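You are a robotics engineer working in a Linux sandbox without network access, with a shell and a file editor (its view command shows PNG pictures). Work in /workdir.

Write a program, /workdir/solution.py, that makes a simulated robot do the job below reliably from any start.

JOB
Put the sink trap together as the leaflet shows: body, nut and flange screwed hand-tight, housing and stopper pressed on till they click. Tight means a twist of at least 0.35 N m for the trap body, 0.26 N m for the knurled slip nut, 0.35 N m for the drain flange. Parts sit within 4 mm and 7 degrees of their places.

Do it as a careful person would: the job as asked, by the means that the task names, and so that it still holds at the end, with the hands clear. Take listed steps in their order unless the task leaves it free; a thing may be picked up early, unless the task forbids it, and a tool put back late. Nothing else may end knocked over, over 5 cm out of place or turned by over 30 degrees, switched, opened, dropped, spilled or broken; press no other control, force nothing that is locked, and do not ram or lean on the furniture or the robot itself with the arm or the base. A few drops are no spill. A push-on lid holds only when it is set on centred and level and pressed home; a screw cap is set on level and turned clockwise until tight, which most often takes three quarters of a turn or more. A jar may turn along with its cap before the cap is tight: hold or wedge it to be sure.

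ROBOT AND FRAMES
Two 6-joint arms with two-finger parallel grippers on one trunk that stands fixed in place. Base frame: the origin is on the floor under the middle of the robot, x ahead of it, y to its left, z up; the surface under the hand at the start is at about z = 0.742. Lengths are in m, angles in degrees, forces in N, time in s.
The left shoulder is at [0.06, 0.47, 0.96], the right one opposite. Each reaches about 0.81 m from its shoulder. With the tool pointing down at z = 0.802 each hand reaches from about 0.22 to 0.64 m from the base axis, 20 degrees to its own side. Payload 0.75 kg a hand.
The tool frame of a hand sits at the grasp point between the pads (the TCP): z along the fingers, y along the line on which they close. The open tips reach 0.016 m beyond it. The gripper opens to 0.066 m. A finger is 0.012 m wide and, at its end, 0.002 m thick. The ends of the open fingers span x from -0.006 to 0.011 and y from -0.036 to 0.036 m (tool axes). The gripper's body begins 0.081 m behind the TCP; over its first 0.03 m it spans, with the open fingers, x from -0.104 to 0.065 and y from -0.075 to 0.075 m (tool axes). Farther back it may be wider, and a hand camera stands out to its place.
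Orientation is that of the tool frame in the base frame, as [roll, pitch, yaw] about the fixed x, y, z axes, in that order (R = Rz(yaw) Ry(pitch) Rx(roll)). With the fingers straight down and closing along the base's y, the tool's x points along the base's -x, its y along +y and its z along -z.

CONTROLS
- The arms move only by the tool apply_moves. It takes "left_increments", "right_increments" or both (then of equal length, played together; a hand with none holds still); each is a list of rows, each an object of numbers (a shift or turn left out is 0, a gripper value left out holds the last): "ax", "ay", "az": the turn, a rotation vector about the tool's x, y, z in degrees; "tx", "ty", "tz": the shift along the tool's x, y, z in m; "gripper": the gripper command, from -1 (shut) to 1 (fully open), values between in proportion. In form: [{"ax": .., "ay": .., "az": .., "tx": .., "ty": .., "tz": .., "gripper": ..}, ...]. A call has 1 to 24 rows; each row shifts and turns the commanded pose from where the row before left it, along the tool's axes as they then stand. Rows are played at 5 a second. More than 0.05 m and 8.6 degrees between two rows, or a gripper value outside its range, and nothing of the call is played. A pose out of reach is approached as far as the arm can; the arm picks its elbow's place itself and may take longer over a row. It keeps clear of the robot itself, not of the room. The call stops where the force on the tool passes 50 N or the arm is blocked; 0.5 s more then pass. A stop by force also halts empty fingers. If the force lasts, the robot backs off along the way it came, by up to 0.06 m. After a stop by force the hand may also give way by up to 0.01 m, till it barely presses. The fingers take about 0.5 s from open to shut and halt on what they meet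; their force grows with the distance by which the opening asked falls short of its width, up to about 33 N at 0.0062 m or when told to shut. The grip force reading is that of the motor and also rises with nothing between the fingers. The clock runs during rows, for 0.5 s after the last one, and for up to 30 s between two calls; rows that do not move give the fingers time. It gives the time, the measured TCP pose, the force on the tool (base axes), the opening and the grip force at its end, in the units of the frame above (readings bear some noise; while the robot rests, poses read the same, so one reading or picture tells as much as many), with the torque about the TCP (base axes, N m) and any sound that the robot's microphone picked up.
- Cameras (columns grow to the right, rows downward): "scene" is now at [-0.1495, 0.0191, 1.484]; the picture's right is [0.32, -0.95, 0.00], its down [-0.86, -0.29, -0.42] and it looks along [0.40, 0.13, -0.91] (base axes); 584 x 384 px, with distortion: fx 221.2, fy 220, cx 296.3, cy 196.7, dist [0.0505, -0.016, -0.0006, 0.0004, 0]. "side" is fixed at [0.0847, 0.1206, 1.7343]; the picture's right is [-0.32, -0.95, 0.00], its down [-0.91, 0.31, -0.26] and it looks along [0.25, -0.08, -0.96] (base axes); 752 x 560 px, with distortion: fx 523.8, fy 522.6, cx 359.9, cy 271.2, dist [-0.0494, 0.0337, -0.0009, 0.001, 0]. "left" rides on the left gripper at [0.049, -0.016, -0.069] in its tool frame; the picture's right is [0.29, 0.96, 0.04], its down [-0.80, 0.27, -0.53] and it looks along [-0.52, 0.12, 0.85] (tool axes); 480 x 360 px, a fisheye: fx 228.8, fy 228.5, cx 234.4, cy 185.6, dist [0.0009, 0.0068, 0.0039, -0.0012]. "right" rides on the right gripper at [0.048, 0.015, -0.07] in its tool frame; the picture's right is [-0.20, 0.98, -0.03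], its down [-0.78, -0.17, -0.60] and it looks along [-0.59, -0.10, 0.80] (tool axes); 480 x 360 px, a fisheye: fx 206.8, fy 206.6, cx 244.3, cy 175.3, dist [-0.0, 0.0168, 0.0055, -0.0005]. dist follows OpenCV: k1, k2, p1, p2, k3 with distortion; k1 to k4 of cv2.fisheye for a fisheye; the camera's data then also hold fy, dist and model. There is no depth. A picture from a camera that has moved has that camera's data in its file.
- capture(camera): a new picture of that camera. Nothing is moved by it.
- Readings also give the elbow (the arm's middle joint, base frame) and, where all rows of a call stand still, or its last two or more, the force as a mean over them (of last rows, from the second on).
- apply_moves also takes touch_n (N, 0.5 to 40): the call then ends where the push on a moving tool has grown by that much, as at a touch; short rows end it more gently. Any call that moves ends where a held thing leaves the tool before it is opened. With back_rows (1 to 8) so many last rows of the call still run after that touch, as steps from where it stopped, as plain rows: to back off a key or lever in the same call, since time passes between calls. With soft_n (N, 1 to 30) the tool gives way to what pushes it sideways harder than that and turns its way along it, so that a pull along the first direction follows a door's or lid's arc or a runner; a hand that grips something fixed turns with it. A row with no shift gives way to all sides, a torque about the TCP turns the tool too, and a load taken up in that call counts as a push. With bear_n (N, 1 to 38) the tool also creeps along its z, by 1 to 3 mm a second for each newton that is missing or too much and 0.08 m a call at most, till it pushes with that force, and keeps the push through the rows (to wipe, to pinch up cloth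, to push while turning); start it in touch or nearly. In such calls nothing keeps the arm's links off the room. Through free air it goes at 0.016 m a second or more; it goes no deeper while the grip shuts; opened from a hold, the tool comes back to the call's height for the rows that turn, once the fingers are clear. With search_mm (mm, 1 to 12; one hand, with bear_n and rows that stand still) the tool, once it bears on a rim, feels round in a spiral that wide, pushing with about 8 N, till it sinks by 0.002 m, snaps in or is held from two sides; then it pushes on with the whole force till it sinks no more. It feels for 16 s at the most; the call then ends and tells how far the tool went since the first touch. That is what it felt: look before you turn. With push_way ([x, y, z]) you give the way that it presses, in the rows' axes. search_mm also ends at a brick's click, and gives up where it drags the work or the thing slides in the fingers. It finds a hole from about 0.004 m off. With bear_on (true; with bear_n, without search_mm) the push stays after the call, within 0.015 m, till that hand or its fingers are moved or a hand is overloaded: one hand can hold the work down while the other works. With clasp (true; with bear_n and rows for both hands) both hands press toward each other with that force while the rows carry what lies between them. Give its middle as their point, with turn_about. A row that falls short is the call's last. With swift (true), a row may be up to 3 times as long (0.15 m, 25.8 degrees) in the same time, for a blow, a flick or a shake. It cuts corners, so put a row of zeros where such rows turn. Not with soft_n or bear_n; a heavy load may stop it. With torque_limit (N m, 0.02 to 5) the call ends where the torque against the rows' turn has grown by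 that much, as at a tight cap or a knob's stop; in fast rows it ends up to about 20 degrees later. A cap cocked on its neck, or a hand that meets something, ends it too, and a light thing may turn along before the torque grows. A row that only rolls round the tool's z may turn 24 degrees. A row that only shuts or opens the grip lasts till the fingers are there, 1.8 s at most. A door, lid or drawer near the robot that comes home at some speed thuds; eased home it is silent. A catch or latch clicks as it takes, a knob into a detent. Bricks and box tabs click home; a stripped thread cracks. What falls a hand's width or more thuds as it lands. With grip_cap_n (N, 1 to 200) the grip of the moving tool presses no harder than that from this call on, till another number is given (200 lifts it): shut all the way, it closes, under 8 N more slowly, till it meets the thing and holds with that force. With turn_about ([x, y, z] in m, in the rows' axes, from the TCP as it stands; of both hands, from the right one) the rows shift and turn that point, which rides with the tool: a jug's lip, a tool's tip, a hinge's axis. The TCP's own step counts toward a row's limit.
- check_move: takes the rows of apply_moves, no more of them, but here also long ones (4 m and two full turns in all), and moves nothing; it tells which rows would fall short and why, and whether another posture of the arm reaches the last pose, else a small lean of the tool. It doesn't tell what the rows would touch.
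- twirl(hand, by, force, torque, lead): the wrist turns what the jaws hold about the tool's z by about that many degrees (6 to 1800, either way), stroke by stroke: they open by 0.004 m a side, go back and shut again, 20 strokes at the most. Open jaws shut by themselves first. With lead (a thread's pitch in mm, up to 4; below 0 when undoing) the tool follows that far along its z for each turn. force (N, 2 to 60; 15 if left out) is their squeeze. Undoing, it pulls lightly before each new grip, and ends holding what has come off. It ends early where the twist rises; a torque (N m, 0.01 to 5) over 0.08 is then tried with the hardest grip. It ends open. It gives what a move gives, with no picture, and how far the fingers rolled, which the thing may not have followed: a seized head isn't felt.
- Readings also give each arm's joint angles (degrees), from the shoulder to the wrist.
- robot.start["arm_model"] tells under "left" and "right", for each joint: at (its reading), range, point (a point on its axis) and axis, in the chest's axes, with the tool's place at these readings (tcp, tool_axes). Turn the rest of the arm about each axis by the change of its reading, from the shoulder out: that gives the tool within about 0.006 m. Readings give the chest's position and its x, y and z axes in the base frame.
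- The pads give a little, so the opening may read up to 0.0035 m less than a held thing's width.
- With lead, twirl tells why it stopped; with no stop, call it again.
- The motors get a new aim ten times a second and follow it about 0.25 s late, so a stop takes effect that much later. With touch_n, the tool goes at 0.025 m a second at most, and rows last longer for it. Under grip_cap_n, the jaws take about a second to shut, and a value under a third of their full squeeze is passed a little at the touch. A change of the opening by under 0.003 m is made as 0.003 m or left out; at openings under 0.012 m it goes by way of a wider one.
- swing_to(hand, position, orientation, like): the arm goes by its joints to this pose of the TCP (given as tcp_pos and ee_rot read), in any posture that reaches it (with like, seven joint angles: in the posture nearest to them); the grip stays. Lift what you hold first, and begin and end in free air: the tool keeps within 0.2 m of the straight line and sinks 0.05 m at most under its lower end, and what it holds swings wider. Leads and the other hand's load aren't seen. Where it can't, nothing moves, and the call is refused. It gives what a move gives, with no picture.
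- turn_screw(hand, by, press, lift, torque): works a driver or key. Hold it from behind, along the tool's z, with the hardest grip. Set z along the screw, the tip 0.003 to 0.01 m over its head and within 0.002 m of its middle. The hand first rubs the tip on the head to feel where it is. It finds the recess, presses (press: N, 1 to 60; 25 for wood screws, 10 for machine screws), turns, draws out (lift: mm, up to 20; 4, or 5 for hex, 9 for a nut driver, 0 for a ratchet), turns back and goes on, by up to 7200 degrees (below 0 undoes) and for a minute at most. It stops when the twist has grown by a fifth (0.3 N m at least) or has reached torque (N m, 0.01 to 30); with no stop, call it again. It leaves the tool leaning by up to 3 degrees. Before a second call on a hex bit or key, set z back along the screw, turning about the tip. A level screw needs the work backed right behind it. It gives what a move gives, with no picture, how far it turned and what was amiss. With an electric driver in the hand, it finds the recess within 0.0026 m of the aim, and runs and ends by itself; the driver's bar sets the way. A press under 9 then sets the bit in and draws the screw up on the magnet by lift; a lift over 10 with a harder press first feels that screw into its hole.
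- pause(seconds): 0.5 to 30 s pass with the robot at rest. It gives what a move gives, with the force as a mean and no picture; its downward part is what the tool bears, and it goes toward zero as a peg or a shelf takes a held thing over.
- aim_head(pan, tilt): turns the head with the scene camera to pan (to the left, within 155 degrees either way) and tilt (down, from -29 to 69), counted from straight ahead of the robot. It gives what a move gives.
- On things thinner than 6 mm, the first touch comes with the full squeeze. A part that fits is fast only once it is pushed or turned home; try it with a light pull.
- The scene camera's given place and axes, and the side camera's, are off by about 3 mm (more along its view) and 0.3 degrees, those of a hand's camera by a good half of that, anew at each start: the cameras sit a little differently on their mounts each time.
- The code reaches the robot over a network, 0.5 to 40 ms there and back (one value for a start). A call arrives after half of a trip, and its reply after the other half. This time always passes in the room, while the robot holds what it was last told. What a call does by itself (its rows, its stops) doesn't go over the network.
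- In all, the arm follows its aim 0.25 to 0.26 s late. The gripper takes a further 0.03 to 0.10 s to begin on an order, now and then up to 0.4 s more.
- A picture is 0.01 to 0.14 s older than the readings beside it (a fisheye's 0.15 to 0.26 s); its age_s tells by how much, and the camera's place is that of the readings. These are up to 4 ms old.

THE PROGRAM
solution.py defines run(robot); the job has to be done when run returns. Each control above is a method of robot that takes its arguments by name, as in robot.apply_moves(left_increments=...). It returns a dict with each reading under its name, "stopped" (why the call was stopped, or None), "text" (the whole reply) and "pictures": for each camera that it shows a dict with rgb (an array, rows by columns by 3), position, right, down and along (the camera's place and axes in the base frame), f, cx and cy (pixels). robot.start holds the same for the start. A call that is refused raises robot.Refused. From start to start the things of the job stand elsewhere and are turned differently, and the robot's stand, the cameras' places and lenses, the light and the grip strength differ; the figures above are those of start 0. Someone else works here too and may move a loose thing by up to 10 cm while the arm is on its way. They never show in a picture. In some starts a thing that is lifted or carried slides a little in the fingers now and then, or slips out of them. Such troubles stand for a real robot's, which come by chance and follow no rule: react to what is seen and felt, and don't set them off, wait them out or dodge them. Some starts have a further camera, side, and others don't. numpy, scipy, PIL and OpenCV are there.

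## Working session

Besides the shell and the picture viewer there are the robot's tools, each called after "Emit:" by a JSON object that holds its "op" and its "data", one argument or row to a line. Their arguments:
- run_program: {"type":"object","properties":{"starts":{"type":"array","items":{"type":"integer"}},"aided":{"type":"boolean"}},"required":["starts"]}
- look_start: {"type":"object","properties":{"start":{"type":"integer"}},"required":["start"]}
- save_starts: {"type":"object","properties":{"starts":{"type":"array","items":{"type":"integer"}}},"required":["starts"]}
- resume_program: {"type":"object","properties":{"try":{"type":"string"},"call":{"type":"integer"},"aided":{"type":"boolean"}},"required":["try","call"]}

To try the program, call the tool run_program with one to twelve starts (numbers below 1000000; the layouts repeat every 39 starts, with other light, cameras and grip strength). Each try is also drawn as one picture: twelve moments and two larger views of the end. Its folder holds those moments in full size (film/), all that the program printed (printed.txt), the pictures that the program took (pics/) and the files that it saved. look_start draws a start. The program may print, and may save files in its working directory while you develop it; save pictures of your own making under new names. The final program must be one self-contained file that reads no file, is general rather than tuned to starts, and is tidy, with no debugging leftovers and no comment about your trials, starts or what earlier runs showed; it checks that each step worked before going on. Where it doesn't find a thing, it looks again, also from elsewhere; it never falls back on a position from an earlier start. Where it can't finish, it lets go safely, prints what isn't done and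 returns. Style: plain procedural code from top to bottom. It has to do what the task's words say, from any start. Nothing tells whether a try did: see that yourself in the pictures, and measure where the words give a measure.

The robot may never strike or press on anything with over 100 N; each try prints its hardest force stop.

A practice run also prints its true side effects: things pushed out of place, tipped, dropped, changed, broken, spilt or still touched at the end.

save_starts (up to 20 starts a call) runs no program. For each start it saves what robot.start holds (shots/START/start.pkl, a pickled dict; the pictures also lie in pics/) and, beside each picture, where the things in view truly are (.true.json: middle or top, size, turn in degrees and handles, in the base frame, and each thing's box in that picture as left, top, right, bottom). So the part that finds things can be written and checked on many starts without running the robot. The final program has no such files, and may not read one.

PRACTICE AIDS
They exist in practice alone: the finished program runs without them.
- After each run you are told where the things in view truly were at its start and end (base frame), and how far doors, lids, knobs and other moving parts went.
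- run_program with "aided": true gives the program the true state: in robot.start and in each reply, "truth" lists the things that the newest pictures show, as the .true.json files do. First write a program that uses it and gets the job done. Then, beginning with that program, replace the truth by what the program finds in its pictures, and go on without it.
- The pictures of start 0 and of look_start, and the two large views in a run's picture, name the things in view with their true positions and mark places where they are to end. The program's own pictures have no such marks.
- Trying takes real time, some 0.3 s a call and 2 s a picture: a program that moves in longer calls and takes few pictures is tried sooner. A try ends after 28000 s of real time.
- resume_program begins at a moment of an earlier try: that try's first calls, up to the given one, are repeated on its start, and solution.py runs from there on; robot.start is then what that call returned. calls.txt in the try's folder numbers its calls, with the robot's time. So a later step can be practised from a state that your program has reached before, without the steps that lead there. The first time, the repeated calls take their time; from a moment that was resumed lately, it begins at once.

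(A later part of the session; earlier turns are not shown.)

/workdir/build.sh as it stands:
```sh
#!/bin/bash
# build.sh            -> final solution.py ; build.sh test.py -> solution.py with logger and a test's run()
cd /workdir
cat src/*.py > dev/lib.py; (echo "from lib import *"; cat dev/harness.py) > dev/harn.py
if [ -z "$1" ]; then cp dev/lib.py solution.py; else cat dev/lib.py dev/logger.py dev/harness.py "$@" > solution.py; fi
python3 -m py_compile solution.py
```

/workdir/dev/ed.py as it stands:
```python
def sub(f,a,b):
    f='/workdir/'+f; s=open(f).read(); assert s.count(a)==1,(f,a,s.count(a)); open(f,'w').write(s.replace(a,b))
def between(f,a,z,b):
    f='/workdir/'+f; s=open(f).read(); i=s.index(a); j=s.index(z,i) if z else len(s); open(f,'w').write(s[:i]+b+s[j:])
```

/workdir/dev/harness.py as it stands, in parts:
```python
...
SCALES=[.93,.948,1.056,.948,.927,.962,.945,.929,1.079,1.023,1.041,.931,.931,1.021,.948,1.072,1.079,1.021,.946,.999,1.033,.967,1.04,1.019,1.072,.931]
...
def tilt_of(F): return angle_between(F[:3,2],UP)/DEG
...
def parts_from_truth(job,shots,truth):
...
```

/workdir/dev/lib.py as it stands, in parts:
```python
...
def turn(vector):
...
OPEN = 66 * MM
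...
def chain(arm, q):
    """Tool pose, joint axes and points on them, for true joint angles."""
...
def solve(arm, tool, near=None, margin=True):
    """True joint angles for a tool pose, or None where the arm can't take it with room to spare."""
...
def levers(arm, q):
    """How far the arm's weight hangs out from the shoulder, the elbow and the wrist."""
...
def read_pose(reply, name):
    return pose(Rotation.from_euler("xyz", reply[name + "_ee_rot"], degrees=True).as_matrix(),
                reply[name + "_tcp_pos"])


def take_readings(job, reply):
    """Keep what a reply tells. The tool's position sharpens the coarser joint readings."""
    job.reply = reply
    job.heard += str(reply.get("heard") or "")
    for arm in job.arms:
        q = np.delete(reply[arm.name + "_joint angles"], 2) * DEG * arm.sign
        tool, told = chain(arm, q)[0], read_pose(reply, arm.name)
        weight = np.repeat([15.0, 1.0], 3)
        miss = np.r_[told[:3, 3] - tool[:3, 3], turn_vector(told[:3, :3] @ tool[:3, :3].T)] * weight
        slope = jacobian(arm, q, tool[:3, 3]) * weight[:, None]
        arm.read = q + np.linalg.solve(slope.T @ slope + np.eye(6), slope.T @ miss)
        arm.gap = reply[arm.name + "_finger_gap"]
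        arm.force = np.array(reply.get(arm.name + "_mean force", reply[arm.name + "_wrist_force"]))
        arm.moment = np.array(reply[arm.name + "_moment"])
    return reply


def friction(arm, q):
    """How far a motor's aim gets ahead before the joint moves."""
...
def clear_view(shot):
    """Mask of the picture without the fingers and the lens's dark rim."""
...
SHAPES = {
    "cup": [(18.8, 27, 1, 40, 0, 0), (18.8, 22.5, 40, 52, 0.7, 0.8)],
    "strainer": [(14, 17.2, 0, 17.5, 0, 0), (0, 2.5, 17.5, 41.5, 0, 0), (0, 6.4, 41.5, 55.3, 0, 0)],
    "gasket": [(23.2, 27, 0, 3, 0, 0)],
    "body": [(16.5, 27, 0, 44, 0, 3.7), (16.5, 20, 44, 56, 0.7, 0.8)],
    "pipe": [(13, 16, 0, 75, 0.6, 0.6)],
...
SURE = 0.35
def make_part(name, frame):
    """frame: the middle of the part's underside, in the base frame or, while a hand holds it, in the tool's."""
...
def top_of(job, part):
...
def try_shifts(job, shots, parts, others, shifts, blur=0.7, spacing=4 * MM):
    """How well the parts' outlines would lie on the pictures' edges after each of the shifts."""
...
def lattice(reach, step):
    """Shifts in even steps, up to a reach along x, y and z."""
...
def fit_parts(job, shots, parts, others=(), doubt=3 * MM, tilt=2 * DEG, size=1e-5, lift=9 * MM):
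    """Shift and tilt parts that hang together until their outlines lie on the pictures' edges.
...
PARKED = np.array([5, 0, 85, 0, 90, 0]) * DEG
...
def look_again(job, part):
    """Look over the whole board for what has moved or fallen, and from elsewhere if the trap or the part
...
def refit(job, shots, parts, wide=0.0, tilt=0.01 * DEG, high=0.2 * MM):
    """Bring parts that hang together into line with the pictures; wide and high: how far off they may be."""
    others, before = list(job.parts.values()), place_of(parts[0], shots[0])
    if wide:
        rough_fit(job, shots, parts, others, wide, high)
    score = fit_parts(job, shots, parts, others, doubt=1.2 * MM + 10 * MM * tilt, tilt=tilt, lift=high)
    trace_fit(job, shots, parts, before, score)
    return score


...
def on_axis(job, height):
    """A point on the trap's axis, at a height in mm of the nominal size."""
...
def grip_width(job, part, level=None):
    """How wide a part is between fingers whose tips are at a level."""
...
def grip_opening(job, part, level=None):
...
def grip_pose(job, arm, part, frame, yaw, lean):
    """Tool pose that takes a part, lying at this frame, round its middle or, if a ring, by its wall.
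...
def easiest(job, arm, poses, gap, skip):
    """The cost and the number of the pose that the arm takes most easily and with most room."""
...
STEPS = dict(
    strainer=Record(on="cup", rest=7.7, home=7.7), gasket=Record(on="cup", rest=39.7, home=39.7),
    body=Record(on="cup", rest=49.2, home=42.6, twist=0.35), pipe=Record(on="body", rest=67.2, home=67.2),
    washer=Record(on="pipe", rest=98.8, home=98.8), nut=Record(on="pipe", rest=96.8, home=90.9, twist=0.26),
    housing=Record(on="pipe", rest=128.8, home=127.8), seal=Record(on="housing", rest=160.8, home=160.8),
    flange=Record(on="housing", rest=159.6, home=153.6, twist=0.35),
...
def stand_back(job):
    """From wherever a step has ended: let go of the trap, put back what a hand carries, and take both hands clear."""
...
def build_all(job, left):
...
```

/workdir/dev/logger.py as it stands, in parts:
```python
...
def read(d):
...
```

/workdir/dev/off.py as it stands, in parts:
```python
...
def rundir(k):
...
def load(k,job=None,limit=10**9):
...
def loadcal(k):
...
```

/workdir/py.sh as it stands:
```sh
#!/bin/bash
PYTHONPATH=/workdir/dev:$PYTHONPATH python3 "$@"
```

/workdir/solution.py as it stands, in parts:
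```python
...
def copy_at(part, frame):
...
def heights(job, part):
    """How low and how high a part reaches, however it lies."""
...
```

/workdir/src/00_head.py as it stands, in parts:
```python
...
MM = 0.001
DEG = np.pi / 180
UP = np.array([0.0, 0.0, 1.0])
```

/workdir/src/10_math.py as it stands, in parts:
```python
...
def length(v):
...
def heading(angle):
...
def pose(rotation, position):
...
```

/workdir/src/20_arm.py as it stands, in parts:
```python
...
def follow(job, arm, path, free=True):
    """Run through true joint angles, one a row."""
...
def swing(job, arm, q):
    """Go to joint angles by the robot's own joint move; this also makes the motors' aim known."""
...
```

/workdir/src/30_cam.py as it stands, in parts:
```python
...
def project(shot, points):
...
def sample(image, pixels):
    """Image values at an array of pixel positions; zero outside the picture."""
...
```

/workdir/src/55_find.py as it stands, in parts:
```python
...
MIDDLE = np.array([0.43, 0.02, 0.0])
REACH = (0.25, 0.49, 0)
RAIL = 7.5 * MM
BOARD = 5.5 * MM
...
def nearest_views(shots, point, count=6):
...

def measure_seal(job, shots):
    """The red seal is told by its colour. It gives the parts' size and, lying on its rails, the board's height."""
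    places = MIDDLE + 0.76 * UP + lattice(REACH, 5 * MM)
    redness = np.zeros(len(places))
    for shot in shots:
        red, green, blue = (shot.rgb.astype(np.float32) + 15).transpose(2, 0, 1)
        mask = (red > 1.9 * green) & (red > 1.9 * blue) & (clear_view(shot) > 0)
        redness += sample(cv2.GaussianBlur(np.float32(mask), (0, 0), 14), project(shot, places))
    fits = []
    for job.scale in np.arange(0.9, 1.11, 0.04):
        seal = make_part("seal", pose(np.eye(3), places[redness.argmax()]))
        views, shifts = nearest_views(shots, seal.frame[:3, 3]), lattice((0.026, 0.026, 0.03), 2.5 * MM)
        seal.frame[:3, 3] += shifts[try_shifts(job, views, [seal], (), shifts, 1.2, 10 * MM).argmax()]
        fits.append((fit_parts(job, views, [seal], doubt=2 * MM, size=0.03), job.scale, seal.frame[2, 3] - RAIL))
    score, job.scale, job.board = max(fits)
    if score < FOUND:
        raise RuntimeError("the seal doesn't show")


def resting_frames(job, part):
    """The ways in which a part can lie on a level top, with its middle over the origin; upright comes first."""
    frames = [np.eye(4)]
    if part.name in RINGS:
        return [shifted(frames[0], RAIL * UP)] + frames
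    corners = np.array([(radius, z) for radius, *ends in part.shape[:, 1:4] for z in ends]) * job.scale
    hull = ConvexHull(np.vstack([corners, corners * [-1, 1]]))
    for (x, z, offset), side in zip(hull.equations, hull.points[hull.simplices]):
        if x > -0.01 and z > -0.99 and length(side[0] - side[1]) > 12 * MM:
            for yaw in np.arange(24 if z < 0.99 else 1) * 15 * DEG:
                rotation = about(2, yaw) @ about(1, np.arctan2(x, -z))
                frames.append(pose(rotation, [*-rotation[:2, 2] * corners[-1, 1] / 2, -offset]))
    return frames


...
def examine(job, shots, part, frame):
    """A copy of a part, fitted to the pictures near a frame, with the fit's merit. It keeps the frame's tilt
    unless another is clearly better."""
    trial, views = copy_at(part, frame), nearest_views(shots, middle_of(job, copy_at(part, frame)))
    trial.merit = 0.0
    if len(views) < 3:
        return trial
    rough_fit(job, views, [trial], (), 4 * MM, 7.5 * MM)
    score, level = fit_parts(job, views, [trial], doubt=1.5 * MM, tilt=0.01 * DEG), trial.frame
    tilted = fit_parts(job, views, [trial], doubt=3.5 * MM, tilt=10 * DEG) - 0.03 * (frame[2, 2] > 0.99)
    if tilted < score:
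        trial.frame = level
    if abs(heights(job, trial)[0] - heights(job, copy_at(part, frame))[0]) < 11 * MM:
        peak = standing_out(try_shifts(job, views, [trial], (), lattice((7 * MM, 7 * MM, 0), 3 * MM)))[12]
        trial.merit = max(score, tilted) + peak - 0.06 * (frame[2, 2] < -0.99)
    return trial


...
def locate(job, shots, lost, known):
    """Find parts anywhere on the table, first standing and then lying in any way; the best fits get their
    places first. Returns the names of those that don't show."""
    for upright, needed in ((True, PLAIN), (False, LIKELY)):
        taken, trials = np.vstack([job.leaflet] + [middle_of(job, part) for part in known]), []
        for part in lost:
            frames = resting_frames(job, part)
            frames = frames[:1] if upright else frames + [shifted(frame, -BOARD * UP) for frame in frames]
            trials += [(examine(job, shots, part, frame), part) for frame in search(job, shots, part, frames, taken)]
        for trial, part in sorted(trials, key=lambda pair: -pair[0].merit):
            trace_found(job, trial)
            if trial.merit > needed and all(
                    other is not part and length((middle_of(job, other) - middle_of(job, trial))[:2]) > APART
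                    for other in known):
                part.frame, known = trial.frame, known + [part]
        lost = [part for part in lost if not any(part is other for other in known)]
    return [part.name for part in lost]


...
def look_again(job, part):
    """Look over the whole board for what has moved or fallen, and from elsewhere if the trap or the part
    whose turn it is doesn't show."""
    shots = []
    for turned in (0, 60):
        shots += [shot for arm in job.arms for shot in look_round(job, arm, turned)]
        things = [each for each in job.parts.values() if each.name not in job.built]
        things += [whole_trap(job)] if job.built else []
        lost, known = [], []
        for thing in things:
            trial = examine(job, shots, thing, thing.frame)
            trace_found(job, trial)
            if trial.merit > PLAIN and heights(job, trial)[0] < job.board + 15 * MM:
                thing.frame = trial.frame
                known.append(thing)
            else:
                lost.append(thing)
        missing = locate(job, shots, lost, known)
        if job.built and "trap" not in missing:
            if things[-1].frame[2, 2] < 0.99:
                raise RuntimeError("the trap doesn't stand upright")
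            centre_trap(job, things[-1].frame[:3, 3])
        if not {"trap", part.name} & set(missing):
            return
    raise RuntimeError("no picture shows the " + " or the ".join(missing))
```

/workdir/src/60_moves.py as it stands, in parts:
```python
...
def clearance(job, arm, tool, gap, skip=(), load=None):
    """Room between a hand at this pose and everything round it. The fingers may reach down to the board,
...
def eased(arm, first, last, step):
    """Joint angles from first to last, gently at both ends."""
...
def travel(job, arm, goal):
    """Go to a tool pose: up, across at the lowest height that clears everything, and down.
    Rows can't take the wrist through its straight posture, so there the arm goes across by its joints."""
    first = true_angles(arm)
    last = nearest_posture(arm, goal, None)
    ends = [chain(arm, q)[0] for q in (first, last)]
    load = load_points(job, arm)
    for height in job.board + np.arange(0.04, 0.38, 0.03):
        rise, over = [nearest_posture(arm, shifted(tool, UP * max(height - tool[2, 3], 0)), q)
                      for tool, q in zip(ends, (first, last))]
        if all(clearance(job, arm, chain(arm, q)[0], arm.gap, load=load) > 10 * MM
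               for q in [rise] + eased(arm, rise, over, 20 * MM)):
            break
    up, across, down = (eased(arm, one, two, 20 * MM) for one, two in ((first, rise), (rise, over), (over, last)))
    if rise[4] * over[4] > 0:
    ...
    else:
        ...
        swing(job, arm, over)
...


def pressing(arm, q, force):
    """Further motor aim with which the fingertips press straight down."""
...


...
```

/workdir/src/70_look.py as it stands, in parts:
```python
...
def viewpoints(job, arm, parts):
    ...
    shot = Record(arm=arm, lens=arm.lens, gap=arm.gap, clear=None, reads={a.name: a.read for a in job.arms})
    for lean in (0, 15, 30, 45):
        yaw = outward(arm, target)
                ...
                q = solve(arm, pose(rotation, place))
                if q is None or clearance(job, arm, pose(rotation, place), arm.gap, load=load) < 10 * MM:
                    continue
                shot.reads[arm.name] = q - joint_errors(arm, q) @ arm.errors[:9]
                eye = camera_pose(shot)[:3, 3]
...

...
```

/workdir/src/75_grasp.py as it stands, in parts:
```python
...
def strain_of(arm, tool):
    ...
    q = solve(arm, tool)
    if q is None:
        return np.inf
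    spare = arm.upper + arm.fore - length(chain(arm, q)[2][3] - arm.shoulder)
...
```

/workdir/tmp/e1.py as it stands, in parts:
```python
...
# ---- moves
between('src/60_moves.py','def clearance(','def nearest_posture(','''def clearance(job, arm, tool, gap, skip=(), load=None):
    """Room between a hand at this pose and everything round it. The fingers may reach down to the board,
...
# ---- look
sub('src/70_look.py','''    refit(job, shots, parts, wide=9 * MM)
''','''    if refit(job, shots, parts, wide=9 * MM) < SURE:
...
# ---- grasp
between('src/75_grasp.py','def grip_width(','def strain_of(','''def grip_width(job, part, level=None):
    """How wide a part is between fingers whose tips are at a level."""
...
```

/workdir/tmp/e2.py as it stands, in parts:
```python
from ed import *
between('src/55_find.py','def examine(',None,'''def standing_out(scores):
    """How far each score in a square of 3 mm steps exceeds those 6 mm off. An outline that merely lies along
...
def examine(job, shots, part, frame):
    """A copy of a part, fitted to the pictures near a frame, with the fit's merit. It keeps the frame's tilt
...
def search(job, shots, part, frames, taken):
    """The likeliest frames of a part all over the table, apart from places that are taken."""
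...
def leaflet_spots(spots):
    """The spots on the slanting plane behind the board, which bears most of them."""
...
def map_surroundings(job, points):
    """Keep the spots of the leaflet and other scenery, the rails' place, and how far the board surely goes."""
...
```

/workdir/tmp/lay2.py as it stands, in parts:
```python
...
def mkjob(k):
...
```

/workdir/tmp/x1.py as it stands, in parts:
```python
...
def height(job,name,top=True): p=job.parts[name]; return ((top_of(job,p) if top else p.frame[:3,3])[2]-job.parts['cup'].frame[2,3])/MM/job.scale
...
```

View /workdir/tmp/m.png

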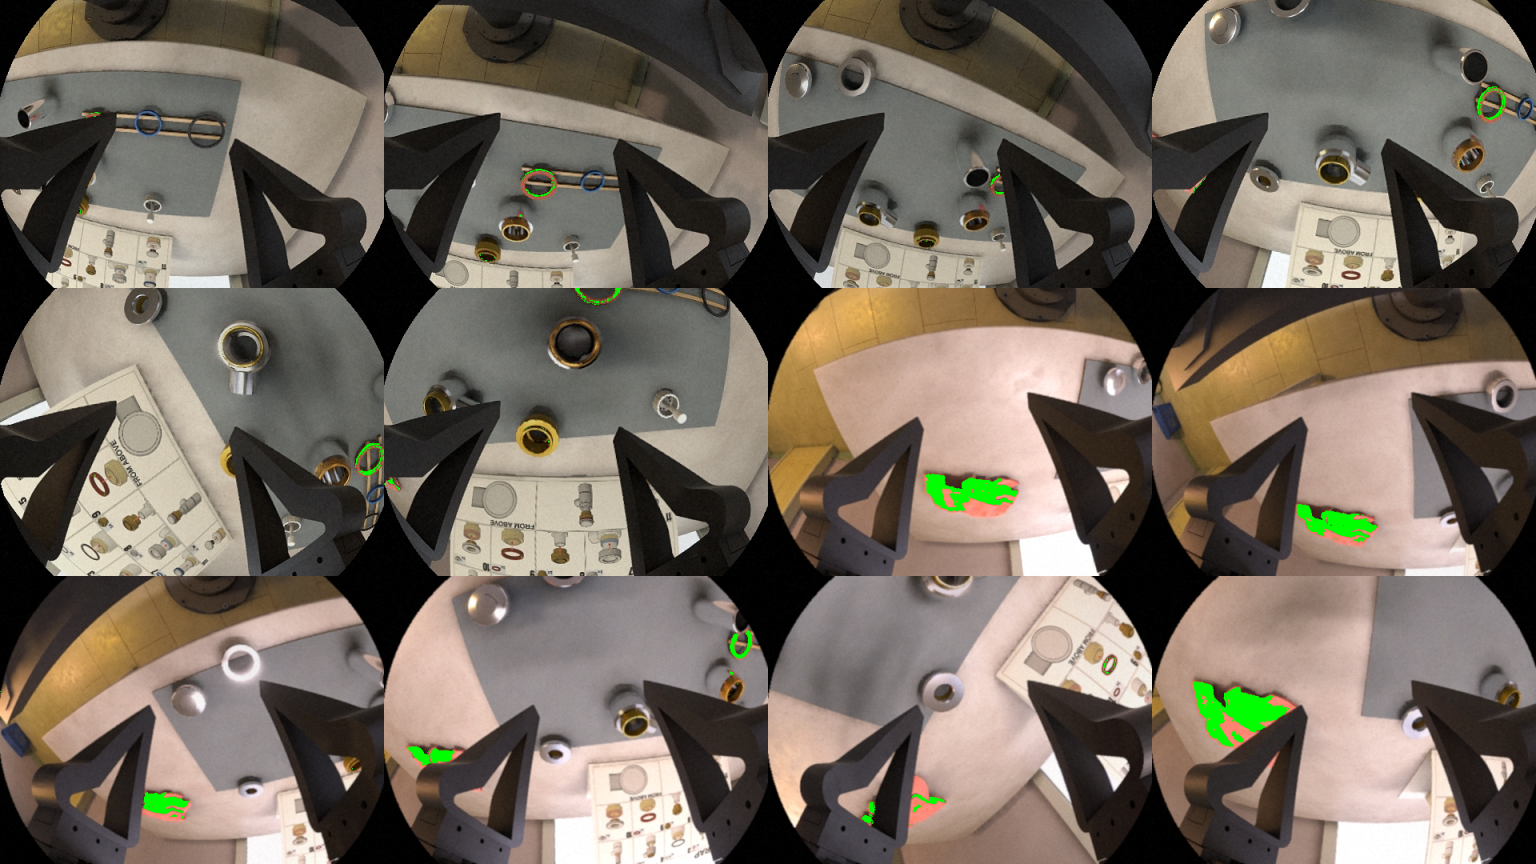

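```bash
cd /workdir && cat > tmp/e3.py <<'E'
from ed import *
between('src/55_find.py','def measure_seal(','def resting_frames(','''def red_places(shots):
    """The few places on the table that are most clearly redder than everything round them."""
    places, chosen = MIDDLE + 0.755 * UP + lattice(REACH, 5 * MM), []
    around = np.array([np.zeros(3)] + [65 * MM * heading(angle) for angle in np.arange(6) * 60 * DEG])
    redness = np.zeros((len(around), len(places)))
    for shot in shots:
        red, green, blue = np.log(shot.rgb.astype(np.float32) + 15).transpose(2, 0, 1)
        mask = np.clip(red - np.maximum(green, blue) - 0.35, 0, 0.3) * clear_view(shot)
        redness += sample(cv2.GaussianBlur(mask, (0, 0), 16), project(shot, places + around[:, None]))
    lead = redness[0] - redness[1:].max(0)
    for _ in range(3):
        chosen.append(places[lead.argmax()])
        lead[length(places - chosen[-1]) < 40 * MM] = -np.inf
    return chosen


def measure_seal(job, shots):
    """The red seal is told by its colour. It gives the parts' size and, lying on its rails, the board's height."""
    fits, shifts = [], lattice((0.028, 0.028, 0.028), 2.5 * MM)
    for rank, place in enumerate(red_places(shots)):
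        for job.scale in (0.92, 0.97, 1.02, 1.07):
            seal, views = make_part("seal", pose(np.eye(3), place)), nearest_views(shots, place)
            seal.frame[:3, 3] += shifts[try_shifts(job, views, [seal], (), shifts, 1.2, 10 * MM).argmax()]
            score = fit_parts(job, views, [seal], doubt=2 * MM, size=0.03) - 0.03 * rank
            fits.append((score, job.scale, seal.frame[2, 3] - RAIL))
    score, job.scale, job.board = max(fits)
    if score < SURE:
        raise RuntimeError("the seal doesn't show")


''')
sub('src/55_find.py','''    lead = redness[0] - redness[1:].max(0)
    for _ in range(3):
        chosen.append(places[lead.argmax()])
        lead[length''','''    excess = redness[0] - redness[1:].max(0)
    for _ in range(3):
        chosen.append(places[excess.argmax()])
        excess[length''')
E
./py.sh tmp/e3.py && ./build.sh tmp/t0.py && cat > tmp/d5.py <<'E'
from off import *
for k in '8_0 8_2 8_3 8_5 8_8 8_15 33_1 33_5 33_10'.split():
    job,shots=loadcal(k); c=np.array(job.truth['red basin seal']['centre']); t=time.time()
    P=red_places(shots); measure_seal(job,shots); print(k,[int(length((p-c)[:2])/MM) for p in P],'%.3f %.3f'%(job.scale,SCALES[int(k.split('_')[1])]),'%.1f'%((job.board+.011-c[2])/MM),'%.0fs'%(time.time()-t),flush=True)
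E
timeout 500 ./py.sh tmp/d2.py 33_10 8_2 33_1 > tmp/d2b.txt 2>&1 & ./py.sh tmp/d5.py; wait; cat tmp/d2b.txt
```

```text
8_0 [3, 649, 337] 0.931 0.930 1.5 6s
8_2 [5, 623, 221] 1.058 1.056 1.0 6s
8_3 [10, 652, 613] 0.946 0.948 5.0 6s
8_5 [9, 30, 585] 0.966 0.962 0.3 6s
8_8 [8, 625, 429] 1.085 1.079 0.4 7s
8_15 [8, 232, 37] 1.073 1.072 1.6 7s
33_1 [1, 644, 462] 0.953 0.948 0.3 7s
33_5 [9, 30, 585] 0.964 0.962 -0.4 7s
33_10 [3, 688, 652] 1.049 1.041 -1.9 6s
33_10 scale 1.049 (1.041) missing [] off [-6.13 -0.07 -1.60] worst 2.8 80s
    own   cup 0.79 stra 0.79 gask 0.77 body 0.67 pipe 0.70 wash 0.94 nut 0.73 hous 0.91 seal 1.04 flan 0.88 stop 0.83
    other cup 0.47 stra 0.46 gask 0.60 body 0.52 pipe 0.31 wash 0.60 nut 0.50 hous 0.53 seal 0.57 flan 0.51 stop 0.77
    junk  cup 0.00 stra 0.14 gask 0.00 body 0.00 pipe 0.24 wash 0.31 nut 0.00 hous 0.00 seal 0.00 flan 0.00 stop 0.00
8_2 scale 1.058 (1.056) missing [] off [ 3.52 -1.00 -0.31] worst 2.7 76s
    own   cup 0.72 stra 0.99 gask 0.95 body 0.64 pipe 0.84 wash 1.00 nut 0.76 hous 0.79 seal 1.08 flan 0.85 stop 0.74
    other cup 0.45 stra 0.44 gask 0.60 body 0.49 pipe 0.26 wash 0.57 nut 0.57 hous 0.51 seal 0.57 flan 0.52 stop 0.53
    junk  cup 0.00 stra 0.00 gask 0.00 body 0.00 pipe 0.23 wash 0.00 nut 0.00 hous 0.00 seal 0.00 flan 0.00 stop 0.00
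33_1 scale 0.953 (0.948) missing [] off [-3.32  0.45 -0.97] worst 3.1 67s
    own   cup 0.78 stra 1.03 gask 0.82 body 0.66 pipe 0.74 wash 0.91 nut 0.75 hous 0.85 seal 1.04 flan 0.91 stop 0.84
    other cup 0.48 stra 0.45 gask 0.60 body 0.56 pipe 0.44 wash 0.58 nut 0.56 hous 0.61 seal 0.51 flan 0.55 stop 0.64
    junk  cup 0.19 stra 0.00 gask 0.00 body 0.17 pipe 0.20 wash 0.00 nut 0.00 hous 0.38 seal 0.00 flan 0.00 stop 0.00
```

```bash
cd /workdir && cat > tmp/d6.py <<'E'
from off import *
for k in '33_10 8_8 33_5'.split():
    job,shots=loadcal(k); truth={t['name']:t for t in read(rundir(k))[0][3].get('truth',[])}; truth={**job.truth,**truth}
    parts_from_truth(job,shots,truth); p=job.parts['stopper']
    for F in search(job,shots,p,[np.eye(4)],leaflet_spots(job.cal.points)):
        t=examine(job,shots,p,F); m=min(job.parts.values(),key=lambda o:length((o.frame-t.frame)[:2,3])); print(k,m.name,'%.2f'%t.merit,(t.frame-m.frame)[:3,3]/MM,'%.0f'%tilt_of(t.frame))
E
./py.sh tmp/d6.py
```

```text
33_10 stopper 0.83 [ 0.16  0.06  0.05] 0
33_10 nut 0.77 [ 0.06 -0.19 -5.16] 0
33_10 housing 0.57 [ 5.31 -2.45  6.42] 10
33_10 cup 0.46 [ 0.26  5.17  9.29] 0
33_10 seal 0.58 [  2.49  -3.28 -17.28] 0
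8_8 stopper 0.82 [ 0.09  0.04 -0.03] 0
8_8 seal 0.60 [  4.00  -0.95 -17.93] 0
8_8 nut 0.67 [-0.21  0.10 -4.88] 0
8_8 housing 0.52 [ 3.04 -0.85 11.16] 8
8_8 body 0.00 [ 10.12   1.69  13.77] 3
33_5 stopper 0.80 [-0.04 -0.02  0.06] 0
33_5 seal 0.58 [ -3.61   0.21 -15.08] 0
33_5 housing 0.49 [-3.01  2.62  9.17] 0
33_5 cup 0.00 [-3.31  2.76 14.79] 8
33_5 nut 0.65 [ 1.35  0.20 -4.96] 14
```

```bash
cd /workdir && cat > tmp/e4.py <<'E'
from ed import *
sub('src/55_find.py','''sorted(trials, key=lambda pair: -pair[0].merit):''','''sorted(trials, key=lambda pair: 0.15 * (pair[1].name == "stopper") - pair[0].merit):''')
sub('src/55_find.py','''    places first. Returns the names of those that don't show."""''','''    places first, the stopper a little later, since its plain disc fits other rims too. Returns the names
    of those that don't show."""''')
sub('src/55_find.py','''    if abs(heights(job, trial)[0] - heights(job, copy_at(part, frame))[0]) < 11 * MM:''','''    if -BOARD - 5 * MM < heights(job, trial)[0] - job.board < RAIL + 5 * MM:''')
sub('src/55_find.py',''' and heights(job, trial)[0] < job.board + 15 * MM:''',':')
E
./py.sh tmp/e4.py && ./build.sh tmp/t0.py && python3 -m pyflakes solution.py 2>/dev/null | head; grep -n "plan_grasp\|highest" solution.py
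```

```text
(no output)
```

Emit:
{"op": "run_program", "data": {
  "starts": [3],
  "aided": true
}}

```text
start 3: the program crashed; ended at 84 s after 88 calls; force stops 0; side effects: none; picture: runs/034_start3/film.png
truly, at the start (base frame, m): trap cup middle [0.469, 0.057, 0.768], turned 173.0 degrees; hair strainer middle [0.421, -0.045, 0.77], turned -40.0 degrees; black gasket middle [0.376, 0.32, 0.753], turned -92.0 degrees; inlet pipe middle [0.556, 0.24, 0.779], turned 4.0 degrees; blue slip washer middle [0.373, 0.232, 0.754], turned 101.0 degrees; red basin seal middle [0.38, 0.151, 0.754], turned -94.0 degrees; trap body middle [0.533, -0.061, 0.77], turned -4.0 degrees; knurled slip nut middle [0.577, 0.015, 0.752], turned 119.0 degrees; brass drain housing middle [0.316, 0.072, 0.762], turned 29.0 degrees; drain flange middle [0.285, -0.064, 0.747], turned 36.0 degrees; pop-up stopper middle [0.445, -0.314, 0.75], turned 37.0 degrees; plumbing board middle [0.443, 0.036, 0.744], turned -90.0 degrees
truly, at the end (base frame, m): trap cup middle [0.469, 0.057, 0.768], turned 173.0 degrees; hair strainer middle [0.421, -0.045, 0.77], turned -40.0 degrees; black gasket middle [0.376, 0.32, 0.753], turned -92.0 degrees; inlet pipe middle [0.556, 0.24, 0.779], turned 4.0 degrees; blue slip washer middle [0.373, 0.232, 0.754], turned 101.0 degrees; red basin seal middle [0.38, 0.151, 0.754], turned -94.0 degrees; trap body middle [0.533, -0.061, 0.77], turned -4.0 degrees; knurled slip nut middle [0.577, 0.015, 0.752], turned 119.0 degrees; brass drain housing middle [0.316, 0.072, 0.762], turned 29.0 degrees; drain flange middle [0.285, -0.064, 0.747], turned 36.0 degrees; pop-up stopper middle [0.445, -0.314, 0.75], turned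 37.0 degrees; coral towel middle [0.633, -0.498, 0.759], its own corners [[0.593, -0.385, 0.743], [0.554, -0.493, 0.744], [0.535, -0.612, 0.745], [0.624, -0.404, 0.78]], 29% lying open
Traceback (most recent call last):
  File "solution.py", line 1876, in run
    def run(robot): _run(Logged(robot))
                    ~~~~^^^^^^^^^^^^^^^
  File "solution.py", line 1745, in run
    if not any(attempt(job, "looking round", [find_everything]) for _ in range(2)):
           ~~~^^^^^^^^^^^^^^^^^^^^^^^^^^^^^^^^^^^^^^^^^^^^^^^^^^^^^^^^^^^^^^^^^^^^
  File "solution.py", line 1745, in <genexpr>
    if not any(attempt(job, "looking round", [find_everything]) for _ in range(2)):
               ~~~~~~~^^^^^^^^^^^^^^^^^^^^^^^^^^^^^^^^^^^^^^^^^
  File "solution.py", line 1734, in attempt
    step(job, *things)
    ~~~~^^^^^^^^^^^^^^
  File "solution.py", line 1871, in find_everything
    _find(job); T=job.robot.truth
    ~~~~~^^^^^
  File "solution.py", line 906, in find_everything
    missing = locate(job, shots, list(job.parts.values()), [])
  File "solution.py", line 866, in locate
    trace_found(job, trial)
    ~~~~~~~~~~~^^^^^^^^^^^^
  File "solution.py", line 1860, in trace_found
    say('  found',t.name,'%.2f'%t.score,t.frame[:3,3]/MM-[0,0,job.board/MM],'tilt %.0f'%tilt_of(t.frame))
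                                ^^^^^^^
AttributeError: 'types.SimpleNamespace' object has no attribute 'score'
```

```bash
cd /workdir && sed -i "s/'%.2f'%t.score,t.frame/'%.2f'%t.merit,t.frame/" dev/harness.py && cat > dev/mock.py <<'E'
"""Kinematic stand-in for the robot: smoke-tests the control flow (no contact, no pictures)."""
from off import *
import lib,harn,os
class Mock:
    class Refused(Exception): pass
    def __init__(s,job):
        s.job=job; s.n=0; s.t=0; s.truth={}; s.q={a.name:a.aim.copy() for a in job.arms}; s.g={a.name:OPEN for a in job.arms}; s.T={a.name:chain(a,a.aim)[0] for a in job.arms}; s.Mz=0; s.rows=0; s.minq4=9
    def note(s,*a,**k): pass
    def reply(s):
        s.n+=1; r=dict(t=s.t,stopped=None,text='',heard='snap')
        for a in s.job.arms:
            q=s.q[a.name]; q=q+levers(a,q)*[0,1.8,1.8,0,1,0]*DEG-a.side*friction(a,q); T=chain(a,q)[0]; n=a.name
            r.update({n+'_joint angles':np.insert(q*a.sign/DEG,2,0),n+'_tcp_pos':T[:3,3],n+'_ee_rot':Rotation.from_matrix(T[:3,:3]).as_euler('xyz',degrees=True),n+'_finger_gap':s.g[n],n+'_wrist_force':[0,0,0],n+'_moment':[0,0,s.Mz]})
        return r
    def apply_moves(s,**k):
        (key,rows),=k.items(); n=key.split('_')[0]; a=s.job.arms[n=='right']; assert 1<=len(rows)<=24
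        for r in rows:
            g=lambda c:[r.get(c+x,0) for x in 'xyz']
            assert length(np.array(g('t')))<=.05 and (length(np.array(g('a')))<=8.6 or list(r)==['az'] and abs(r['az'])<=24),r
            s.T[n]=s.T[n]@pose(turn(np.array(g('a'))*DEG),g('t')); s.q[n]=q=solve(a,s.T[n],s.q[n],False)
            assert np.all((q>a.limits[:,0])&(q<a.limits[:,1])),q/DEG
            s.minq4=min(s.minq4,abs(q[4]))
            if 'gripper' in r: s.g[n]=(r['gripper']+1)/2*OPEN
        s.t+=.5+.2*len(rows); return s.reply()
    def swing_to(s,hand,position,orientation,like):
        a=s.job.arms[hand=='right']; s.q[hand]=np.delete(like,2)*DEG*a.sign; s.T[hand]=chain(a,s.q[hand])[0]; s.t+=2; return s.reply()
    def capture(s,camera): s.n+=1; return dict(pictures={camera:s.job.arms[camera=='right'].lens})
def mocked(job):
    for n in ('trace','trace_fit','trace_found'): setattr(lib,n,lambda *a:None)
    def tr(job,e): import traceback; print('   TROUBLE',e,[f.name for f in traceback.extract_tb(e.__traceback__)][1:])
    lib.trace_trouble=tr; lib.trace_done=lambda job,p:print(p.name,job.robot.n,'%.0fs'%job.robot.t,'q4 %.0f'%(job.robot.minq4/DEG),end=' | ',flush=True) or setattr(job.robot,'minq4',9)
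    lib.refit=lambda *a,**k:.5; lib.grips=lambda *a:True; lib.outlet_heading=lambda *a:1.0; lib.learn_lag=lambda *a:None
    def exam(job,shots,p,F): t=copy_at(p,F); t.merit=1; return t
    lib.examine=exam
    if not hasattr(lib,'_rd'): lib._rd=lib.reach_down; lib._tb=lib.turn_by; lib._so=lib.shut_on
    def rd(job,h,gap,off=0.0,*a,**k): lib._rd(job,h,gap,off,*a,**k); return h+(4.5 if off else 0)
    def tb(job,p,*a): job.robot.Mz=.6*(p.turned>1260*DEG); r=lib._tb(job,p,*a); job.robot.Mz=0; return r
    def so(job,arm,p,level=None): lib._so(job,arm,p,level); job.robot.g[arm.name]=arm.gap=grip_width(job,p,level)
    lib.reach_down=rd; lib.turn_by=tb; lib.shut_on=so
    job.robot=Mock(job); job.heard=''; take_readings(job,job.robot.reply()); return job
E
./build.sh tmp/t0.py; cat tmp/lay2.py | head -30; cat > tmp/k1.py <<'E'
from mock import *
job=pickle.load(open('/workdir/runs/033_start5/state_88.pkl','rb')); job.leaflet=np.array([[.7,0,.8]]); mocked(job); t=time.time()
build_all(job,list(SHAPES)); print(time.time()-t)
look_again(job,job.parts['stopper']); stand_back(job)
E
./py.sh tmp/k1.py
```

```text
from off import *
sys.path.insert(0,'tmp'); from lay import truth_of
def mkjob(k):
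    T=truth_of(k); s=pickle.load(open('/workdir/shots/%d/start.pkl'%k,'rb'))
    job=Record(arms=[make_arm(s,h) for h in('left','right')],heard='',scale=SCALES[k],built=[]); take_readings(job,s)
    job.robot=Record(capture=lambda camera:s)
    for a in job.arms: snap(job,a)
    job.parts={n:true_part(T,n,job.scale) for n in SHAPES}; job.board=job.parts['seal'].frame[2,3]-7.5*MM; job.T=T
    return job
if __name__=='__main__':
  for k in range(26):
    job=mkjob(k)
    if k==0: print(job.arms[0].upper,job.arms[0].fore,job.arms[0].hand)
    P={n:p.frame[:2,3] for n,p in job.parts.items()}
    hull=cv2.convexHull(np.float32([P[n] for n,p in job.parts.items() if p.frame[2,3]>job.board-2*MM]))
    G=lattice((.15,.25,0),.005)[:,:2]+[.42,0]
    ins=np.array([cv2.pointPolygonTest(hull,tuple(g),True) for g in G]); free=np.min([length(G-P[n]) for n in P if n!='cup'],0)
    r=np.sort([length(G-a.shoulder[:2]) for a in job.arms],0); out=[]
    for w,o,m in((.53,.68,.012),(.535,.72,.012),(.545,.72,0)):
        ok=(r[0]<w)&(r[1]<o)&(ins>m); i=np.argmax(free*ok); out.append('%s %3.0f'%(G[i],free[i]*ok[i]/MM))
    print(k,*out,sep='   ')
cup 45 40s q4 48 | strainer 94 81s q4 42 | gasket 163 165s q4 36 | body 414 421s q4 41 | pipe 466 478s q4 34 | washer 535 560s q4 28 | nut 831 868s q4 0 | housing 904 943s q4 7 | seal 961 1000s q4 29 | flange 1264 1309s q4 10 | stopper 1330 1379s q4 11 | The trap is put together.
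22.709547519683838
```

```bash
cd /workdir && python3 - <<'E'
import sys; sys.path.insert(0,'/workdir/dev')
from ed import *
sub('dev/mock.py',"            s.minq4=min(s.minq4,abs(q[4]))\n","""            if abs(q[4])<s.minq4:
                import traceback; s.minq4=abs(q[4]); s.where=[f.name for f in traceback.extract_stack()][4:-3],np.round(q/DEG)
""")
sub('dev/mock.py',"'q4 %.0f'%(job.robot.minq4/DEG),end=' | '","*(('q4 %.0f'%(job.robot.minq4/DEG),*job.robot.where,'\\n') if job.robot.minq4<15*DEG else ()),end=' | '")
E
cat > tmp/k1.py <<'E'
from mock import *
for r in ('033_start5','033_start1','033_start10'):
    job=pickle.load(open('/workdir/runs/%s/state_88.pkl'%r,'rb')); job.leaflet=np.array([[.7,0,.8]]); mocked(job); t=time.time()
    build_all(job,list(SHAPES))
E
./py.sh tmp/k1.py
```

```text
cup 45 40s | strainer 94 81s | gasket 163 165s | body 414 421s | pipe 466 478s | washer 535 560s | nut 831 868s q4 0 ['set_on', 'take', 'travel', 'follow'] [ 54.00  -7.00 151.00 -23.00   0.00  20.00] 
 | housing 904 943s q4 7 ['set_on', 'travel', 'follow'] [ 59.00  -3.00 131.00 -35.00   7.00  46.00] 
 | seal 961 1000s | flange 1264 1309s q4 10 ['set_on', 'two_views', 'travel', 'follow'] [ 59.00  -4.00 130.00 -22.00  10.00  33.00] 
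 | stopper 1330 1379s q4 11 ['set_on', 'travel', 'follow'] [ 60.00 -12.00 136.00 -23.00  11.00  35.00] 
 | The trap is put together.
cup 45 40s | strainer 98 98s q4 8 ['set_on', 'two_views', 'travel', 'follow'] [-56.00  31.00  94.00 -16.00   8.00  20.00] 
 | gasket 167 179s | body 417 434s | pipe 469 490s | washer 537 573s | nut 831 871s q4 9 ['set_on', 'two_views', 'travel', 'follow'] [ 56.00  11.00 113.00 -15.00   9.00  18.00] 
 | housing 903 945s q4 9 ['set_on', 'two_views', 'travel', 'follow'] [ 57.00   4.00 120.00 -17.00   9.00  20.00] 
 | seal 965 1025s | flange 1267 1329s | stopper 1332 1396s q4 12 ['set_on', 'two_views', 'travel', 'follow'] [ 46.00  -6.00 128.00  23.00  12.00 -27.00] 
 | The trap is put together.
cup 46 41s | strainer 98 93s q4 1 ['set_on', 'travel', 'follow'] [-61.00  15.00 117.00  83.00   1.00 -84.00] 
 | gasket 168 160s q4 4 ['set_on', 'two_views', 'travel', 'follow'] [-61.00  24.00 111.00 -76.00  -4.00  75.00] 
 | body 425 421s | pipe 476 471s | washer 542 537s q4 10 ['set_on', 'two_views', 'travel', 'follow'] [-60.00   7.00 115.00  19.00  10.00 -19.00] 
 | nut 839 839s q4 10 ['set_on', 'two_views', 'travel', 'follow'] [-60.00   6.00 115.00  18.00  10.00 -18.00] 
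 | housing 914 912s q4 10 ['set_on', 'travel', 'follow'] [-60.00  -1.00 122.00  20.00  10.00 -20.00] 
 | seal 973 972s q4 14 ['set_on', 'travel', 'follow'] [-60.00  -2.00 120.00  16.00  14.00 -17.00] 
 | flange 1278 1277s | stopper 1346 1346s q4 15 ['set_on', 'two_views', 'travel', 'follow'] [-58.00  -8.00 125.00  17.00  15.00 -17.00] 
 | The trap is put together.
```

```bash
cd /workdir && cat > tmp/e5.py <<'E'
from ed import *
between('src/60_moves.py','    up, across, down = (','def pressing(','''    path = []
    for one, two in ((first, rise), (rise, over), (over, last)):
        if one[4] * two[4] > 0 and min(abs(one[4]), abs(two[4])) > 10 * DEG:
            path += eased(arm, one, two, 20 * MM)
        elif abs(two - one).max() > DEG:
            if path:
                follow(job, arm, path, free=False)
            swing(job, arm, two)
            path = []
    follow(job, arm, path or [last])


''')
sub('src/60_moves.py',"so there the arm goes across by its joints.","so there the arm swings by its joints.")
sub('src/70_look.py','''                if q is None or clearance(job, arm, pose(rotation, place), arm.gap, load=load) < 10 * MM:
                    continue
''','''                if q is None or q[4] < 20 * DEG:
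                    continue
                if clearance(job, arm, pose(rotation, place), arm.gap, load=load) < 10 * MM:
                    continue
''')
sub('src/70_look.py','for lean in (0, 15, 30, 45):','for lean in (0, 15, 30, 40, 50):')
sub('src/75_grasp.py','''    if q is None:
        return np.inf''','''    if q is None or q[4] < 10 * DEG:
        return np.inf''')
E
./py.sh tmp/e5.py && ./build.sh tmp/t0.py && cat > tmp/k2.py <<'E'
from mock import *
sys.path.insert(0,'tmp'); from lay2 import mkjob
for k in map(int,sys.argv[1:]):
    job=mkjob(k); job.leaflet=np.array([[.9,0,.8]]); map_surroundings(job,np.array([[.9,0,.9]]*6))
    for a in job.arms: a.aim=PARKED.copy()
    mocked(job); print('\n==',k,end=' '); lib.trace_done=lambda job,p:(print(p.name,*job.robot.where) if job.robot.minq4<10*DEG else 0,setattr(job.robot,'minq4',9))
    build_all(job,list(SHAPES))
E
./py.sh tmp/k2.py $(seq 0 12) > tmp/a.txt 2>&1 & ./py.sh tmp/k2.py $(seq 13 25) > tmp/b.txt 2>&1; wait; cat tmp/a.txt tmp/b.txt | grep -v '^$' | cut -c1-200
```

```text
== 0 The trap is put together.
== 1 The trap is put together.
== 2 The trap is put together.
== 3 seal: no hand can take the seal to its place
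   TROUBLE no hand can take the seal to its place ['add_part', 'set_on', 'take']
seal: no hand can take the seal to its place
   TROUBLE no hand can take the seal to its place ['add_part', 'set_on', 'take']
seal: no hand can take the seal to its place
   TROUBLE no hand can take the seal to its place ['add_part', 'set_on', 'take']
seal: no hand can take the seal to its place
   TROUBLE no hand can take the seal to its place ['add_part', 'set_on', 'take']
Not done: seal, flange, stopper.
== 4 The trap is put together.
== 5 The trap is put together.
== 6 flange: no hand can take the flange to its place
   TROUBLE no hand can take the flange to its place ['add_part', 'set_on', 'take']
flange: no hand can take the flange to its place
   TROUBLE no hand can take the flange to its place ['add_part', 'set_on', 'take']
flange: no hand can take the flange to its place
   TROUBLE no hand can take the flange to its place ['add_part', 'set_on', 'take']
flange: no hand can take the flange to its place
   TROUBLE no hand can take the flange to its place ['add_part', 'set_on', 'take']
Not done: flange, stopper.
== 7 The trap is put together.
== 8 The trap is put together.
== 9 The trap is put together.
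== 10 The trap is put together.
== 11 The trap is put together.
== 12 housing: no hand can take the housing to its place
   TROUBLE no hand can take the housing to its place ['add_part', 'set_on', 'take']
housing: no hand can take the housing to its place
   TROUBLE no hand can take the housing to its place ['add_part', 'set_on', 'take']
housing: no hand can take the housing to its place
   TROUBLE no hand can take the housing to its place ['add_part', 'set_on', 'take']
housing: no hand can take the housing to its place
   TROUBLE no hand can take the housing to its place ['add_part', 'set_on', 'take']
Not done: housing, seal, flange, stopper.
== 13 The trap is put together.
== 14 The trap is put together.
== 15 The trap is put together.
== 16 The trap is put together.
== 17 The trap is put together.
== 18 The trap is put together.
== 19 The trap is put together.
== 20 The trap is put together.
== 21 The trap is put together.
== 22 The trap is put together.
== 23 The trap is put together.
== 24 The trap is put together.
== 25 The trap is put together.
```

```bash
cd /workdir && cat > tmp/k3.py <<'E'
from mock import *
sys.path.insert(0,'tmp'); from lay2 import mkjob
for k,n in ((3,'seal'),(6,'flange'),(12,'housing')):
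    job=mkjob(k); job.leaflet=np.array([[.9,0,.8]]); map_surroundings(job,np.array([[.9,0,.9]]*6))
    for a in job.arms: a.aim=PARKED.copy()
    mocked(job); lib.trace_done=lambda job,p:print(p.name,on_axis(job,0)[:2]/MM,end=' ')
    L=list(SHAPES); build_all(job,L[:L.index(n)]); p=job.parts[n]; print(k,job.worker.name,p.frame[:3,3])
    yaws=np.arange(24)*15*DEG; tg=pose(np.eye(3),top_of(job,job.parts[STEPS[n].on]))
    for arm in job.arms:
        print(arm.name,[['%.1f'%easiest(job,arm,[grip_pose(job,arm,p,F,y,l*DEG) for y in yaws],grip_opening(job,p),sk)[0] for F,sk in((p.frame,[n]),(tg,[n]+job.built))] for l in range(0,60,10)])
E
./py.sh tmp/k3.py
```

```text
cup [ 403.05   68.57] strainer [ 403.05   68.57] gasket [ 403.05   68.57] body [ 387.38   86.90] pipe [ 387.38   86.90] washer [ 387.38   86.90] nut [ 372.06  104.83] housing [ 372.06  104.83] The trap is put together.
3 left [ 0.38  0.15  0.75]
left [['inf', '0.1'], ['inf', '0.1'], ['inf', '0.2'], ['inf', '0.3'], ['inf', '0.6'], ['inf', '0.9']]
right [['inf', 'inf'], ['inf', 'inf'], ['inf', 'inf'], ['inf', '0.7'], ['inf', '0.4'], ['inf', '1.1']]
cup [ 435.08 -110.35] strainer [ 435.08 -110.35] gasket [ 435.08 -110.35] body [ 418.51 -126.25] pipe [ 418.51 -126.25] washer [ 418.51 -126.25] nut [ 402.30 -141.81] housing [ 402.30 -141.81] seal [ 402.30 -141.81] The trap is put together.
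6 right [ 0.37 -0.17  0.76]
left [['inf', 'inf'], ['inf', 'inf'], ['inf', 'inf'], ['inf', 'inf'], ['inf', '3.7'], ['inf', '0.6']]
right [['inf', '0.1'], ['inf', '0.1'], ['inf', '0.1'], ['inf', '0.3'], ['inf', '0.7'], ['inf', '0.9']]
cup [ 421.14 -139.19] strainer [ 421.14 -139.19] gasket [ 421.14 -139.19] body [ 403.63 -155.24] pipe [ 403.63 -155.24] washer [ 403.63 -155.24] nut [ 386.61 -170.84] The trap is put together.
12 right [ 0.39 -0.20  0.75]
left [['inf', 'inf'], ['inf', 'inf'], ['inf', 'inf'], ['inf', 'inf'], ['inf', 'inf'], ['inf', '0.8']]
right [['inf', '0.1'], ['inf', '0.1'], ['inf', '0.2'], ['inf', '0.4'], ['inf', '0.6'], ['inf', '0.8']]
```

Emit:
{"op": "run_program", "data": {
  "starts": [3],
  "aided": true
}}

```text
start 3: the program ran to its end; ended at 1717 s after 1433 calls; force stops 0; side effects: none; picture: runs/035_start3/film.png
truly, at the start (base frame, m): trap cup middle [0.469, 0.057, 0.768], turned 173.0 degrees; hair strainer middle [0.421, -0.045, 0.77], turned -40.0 degrees; black gasket middle [0.376, 0.32, 0.753], turned -92.0 degrees; inlet pipe middle [0.556, 0.24, 0.779], turned 4.0 degrees; blue slip washer middle [0.373, 0.232, 0.754], turned 101.0 degrees; red basin seal middle [0.38, 0.151, 0.754], turned -94.0 degrees; trap body middle [0.533, -0.061, 0.77], turned -4.0 degrees; knurled slip nut middle [0.577, 0.015, 0.752], turned 119.0 degrees; brass drain housing middle [0.316, 0.072, 0.762], turned 29.0 degrees; drain flange middle [0.285, -0.064, 0.747], turned 36.0 degrees; pop-up stopper middle [0.445, -0.314, 0.75], turned 37.0 degrees; plumbing board middle [0.443, 0.036, 0.744], turned -90.0 degrees
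truly, at the end (base frame, m): trap cup middle [0.505, 0.165, 0.768], turned -23.0 degrees; hair strainer middle [0.505, 0.165, 0.777], turned 130.0 degrees; black gasket middle [0.505, 0.166, 0.786], turned 24.0 degrees; inlet pipe middle [0.557, 0.239, 0.779], turned 4.0 degrees; blue slip washer middle [0.373, 0.232, 0.754], turned 101.0 degrees; red basin seal middle [0.38, 0.151, 0.754], turned -94.0 degrees; trap body middle [0.496, 0.165, 0.816], turned 90.0 degrees; knurled slip nut middle [0.577, 0.015, 0.752], turned 119.0 degrees; brass drain housing middle [0.316, 0.072, 0.762], turned 29.0 degrees; drain flange middle [0.285, -0.064, 0.747], turned 36.0 degrees; pop-up stopper middle [0.445, -0.314, 0.75], turned 37.0 degrees; coral towel middle [0.633, -0.498, 0.759], its own corners [[0.593, -0.385, 0.743], [0.554, -0.493, 0.744], [0.535, -0.612, 0.745], [0.624, -0.404, 0.78]], 29% lying open
off [-1.47  3.63  4.52] worst 4.0 scale 0.950 checkpoint 88
cup done at 154 s checkpoint 129
strainer done at 200 s checkpoint 179
gasket done at 318 s checkpoint 288
body: the body isn't screwed home
   at call 597
body: the body isn't screwed home
   at call 887
body: the body isn't screwed home
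   at call 1153
body: the body isn't screwed home
   at call 1424
Not done: body, pipe, washer, nut, housing, seal, flange, stopper.
```

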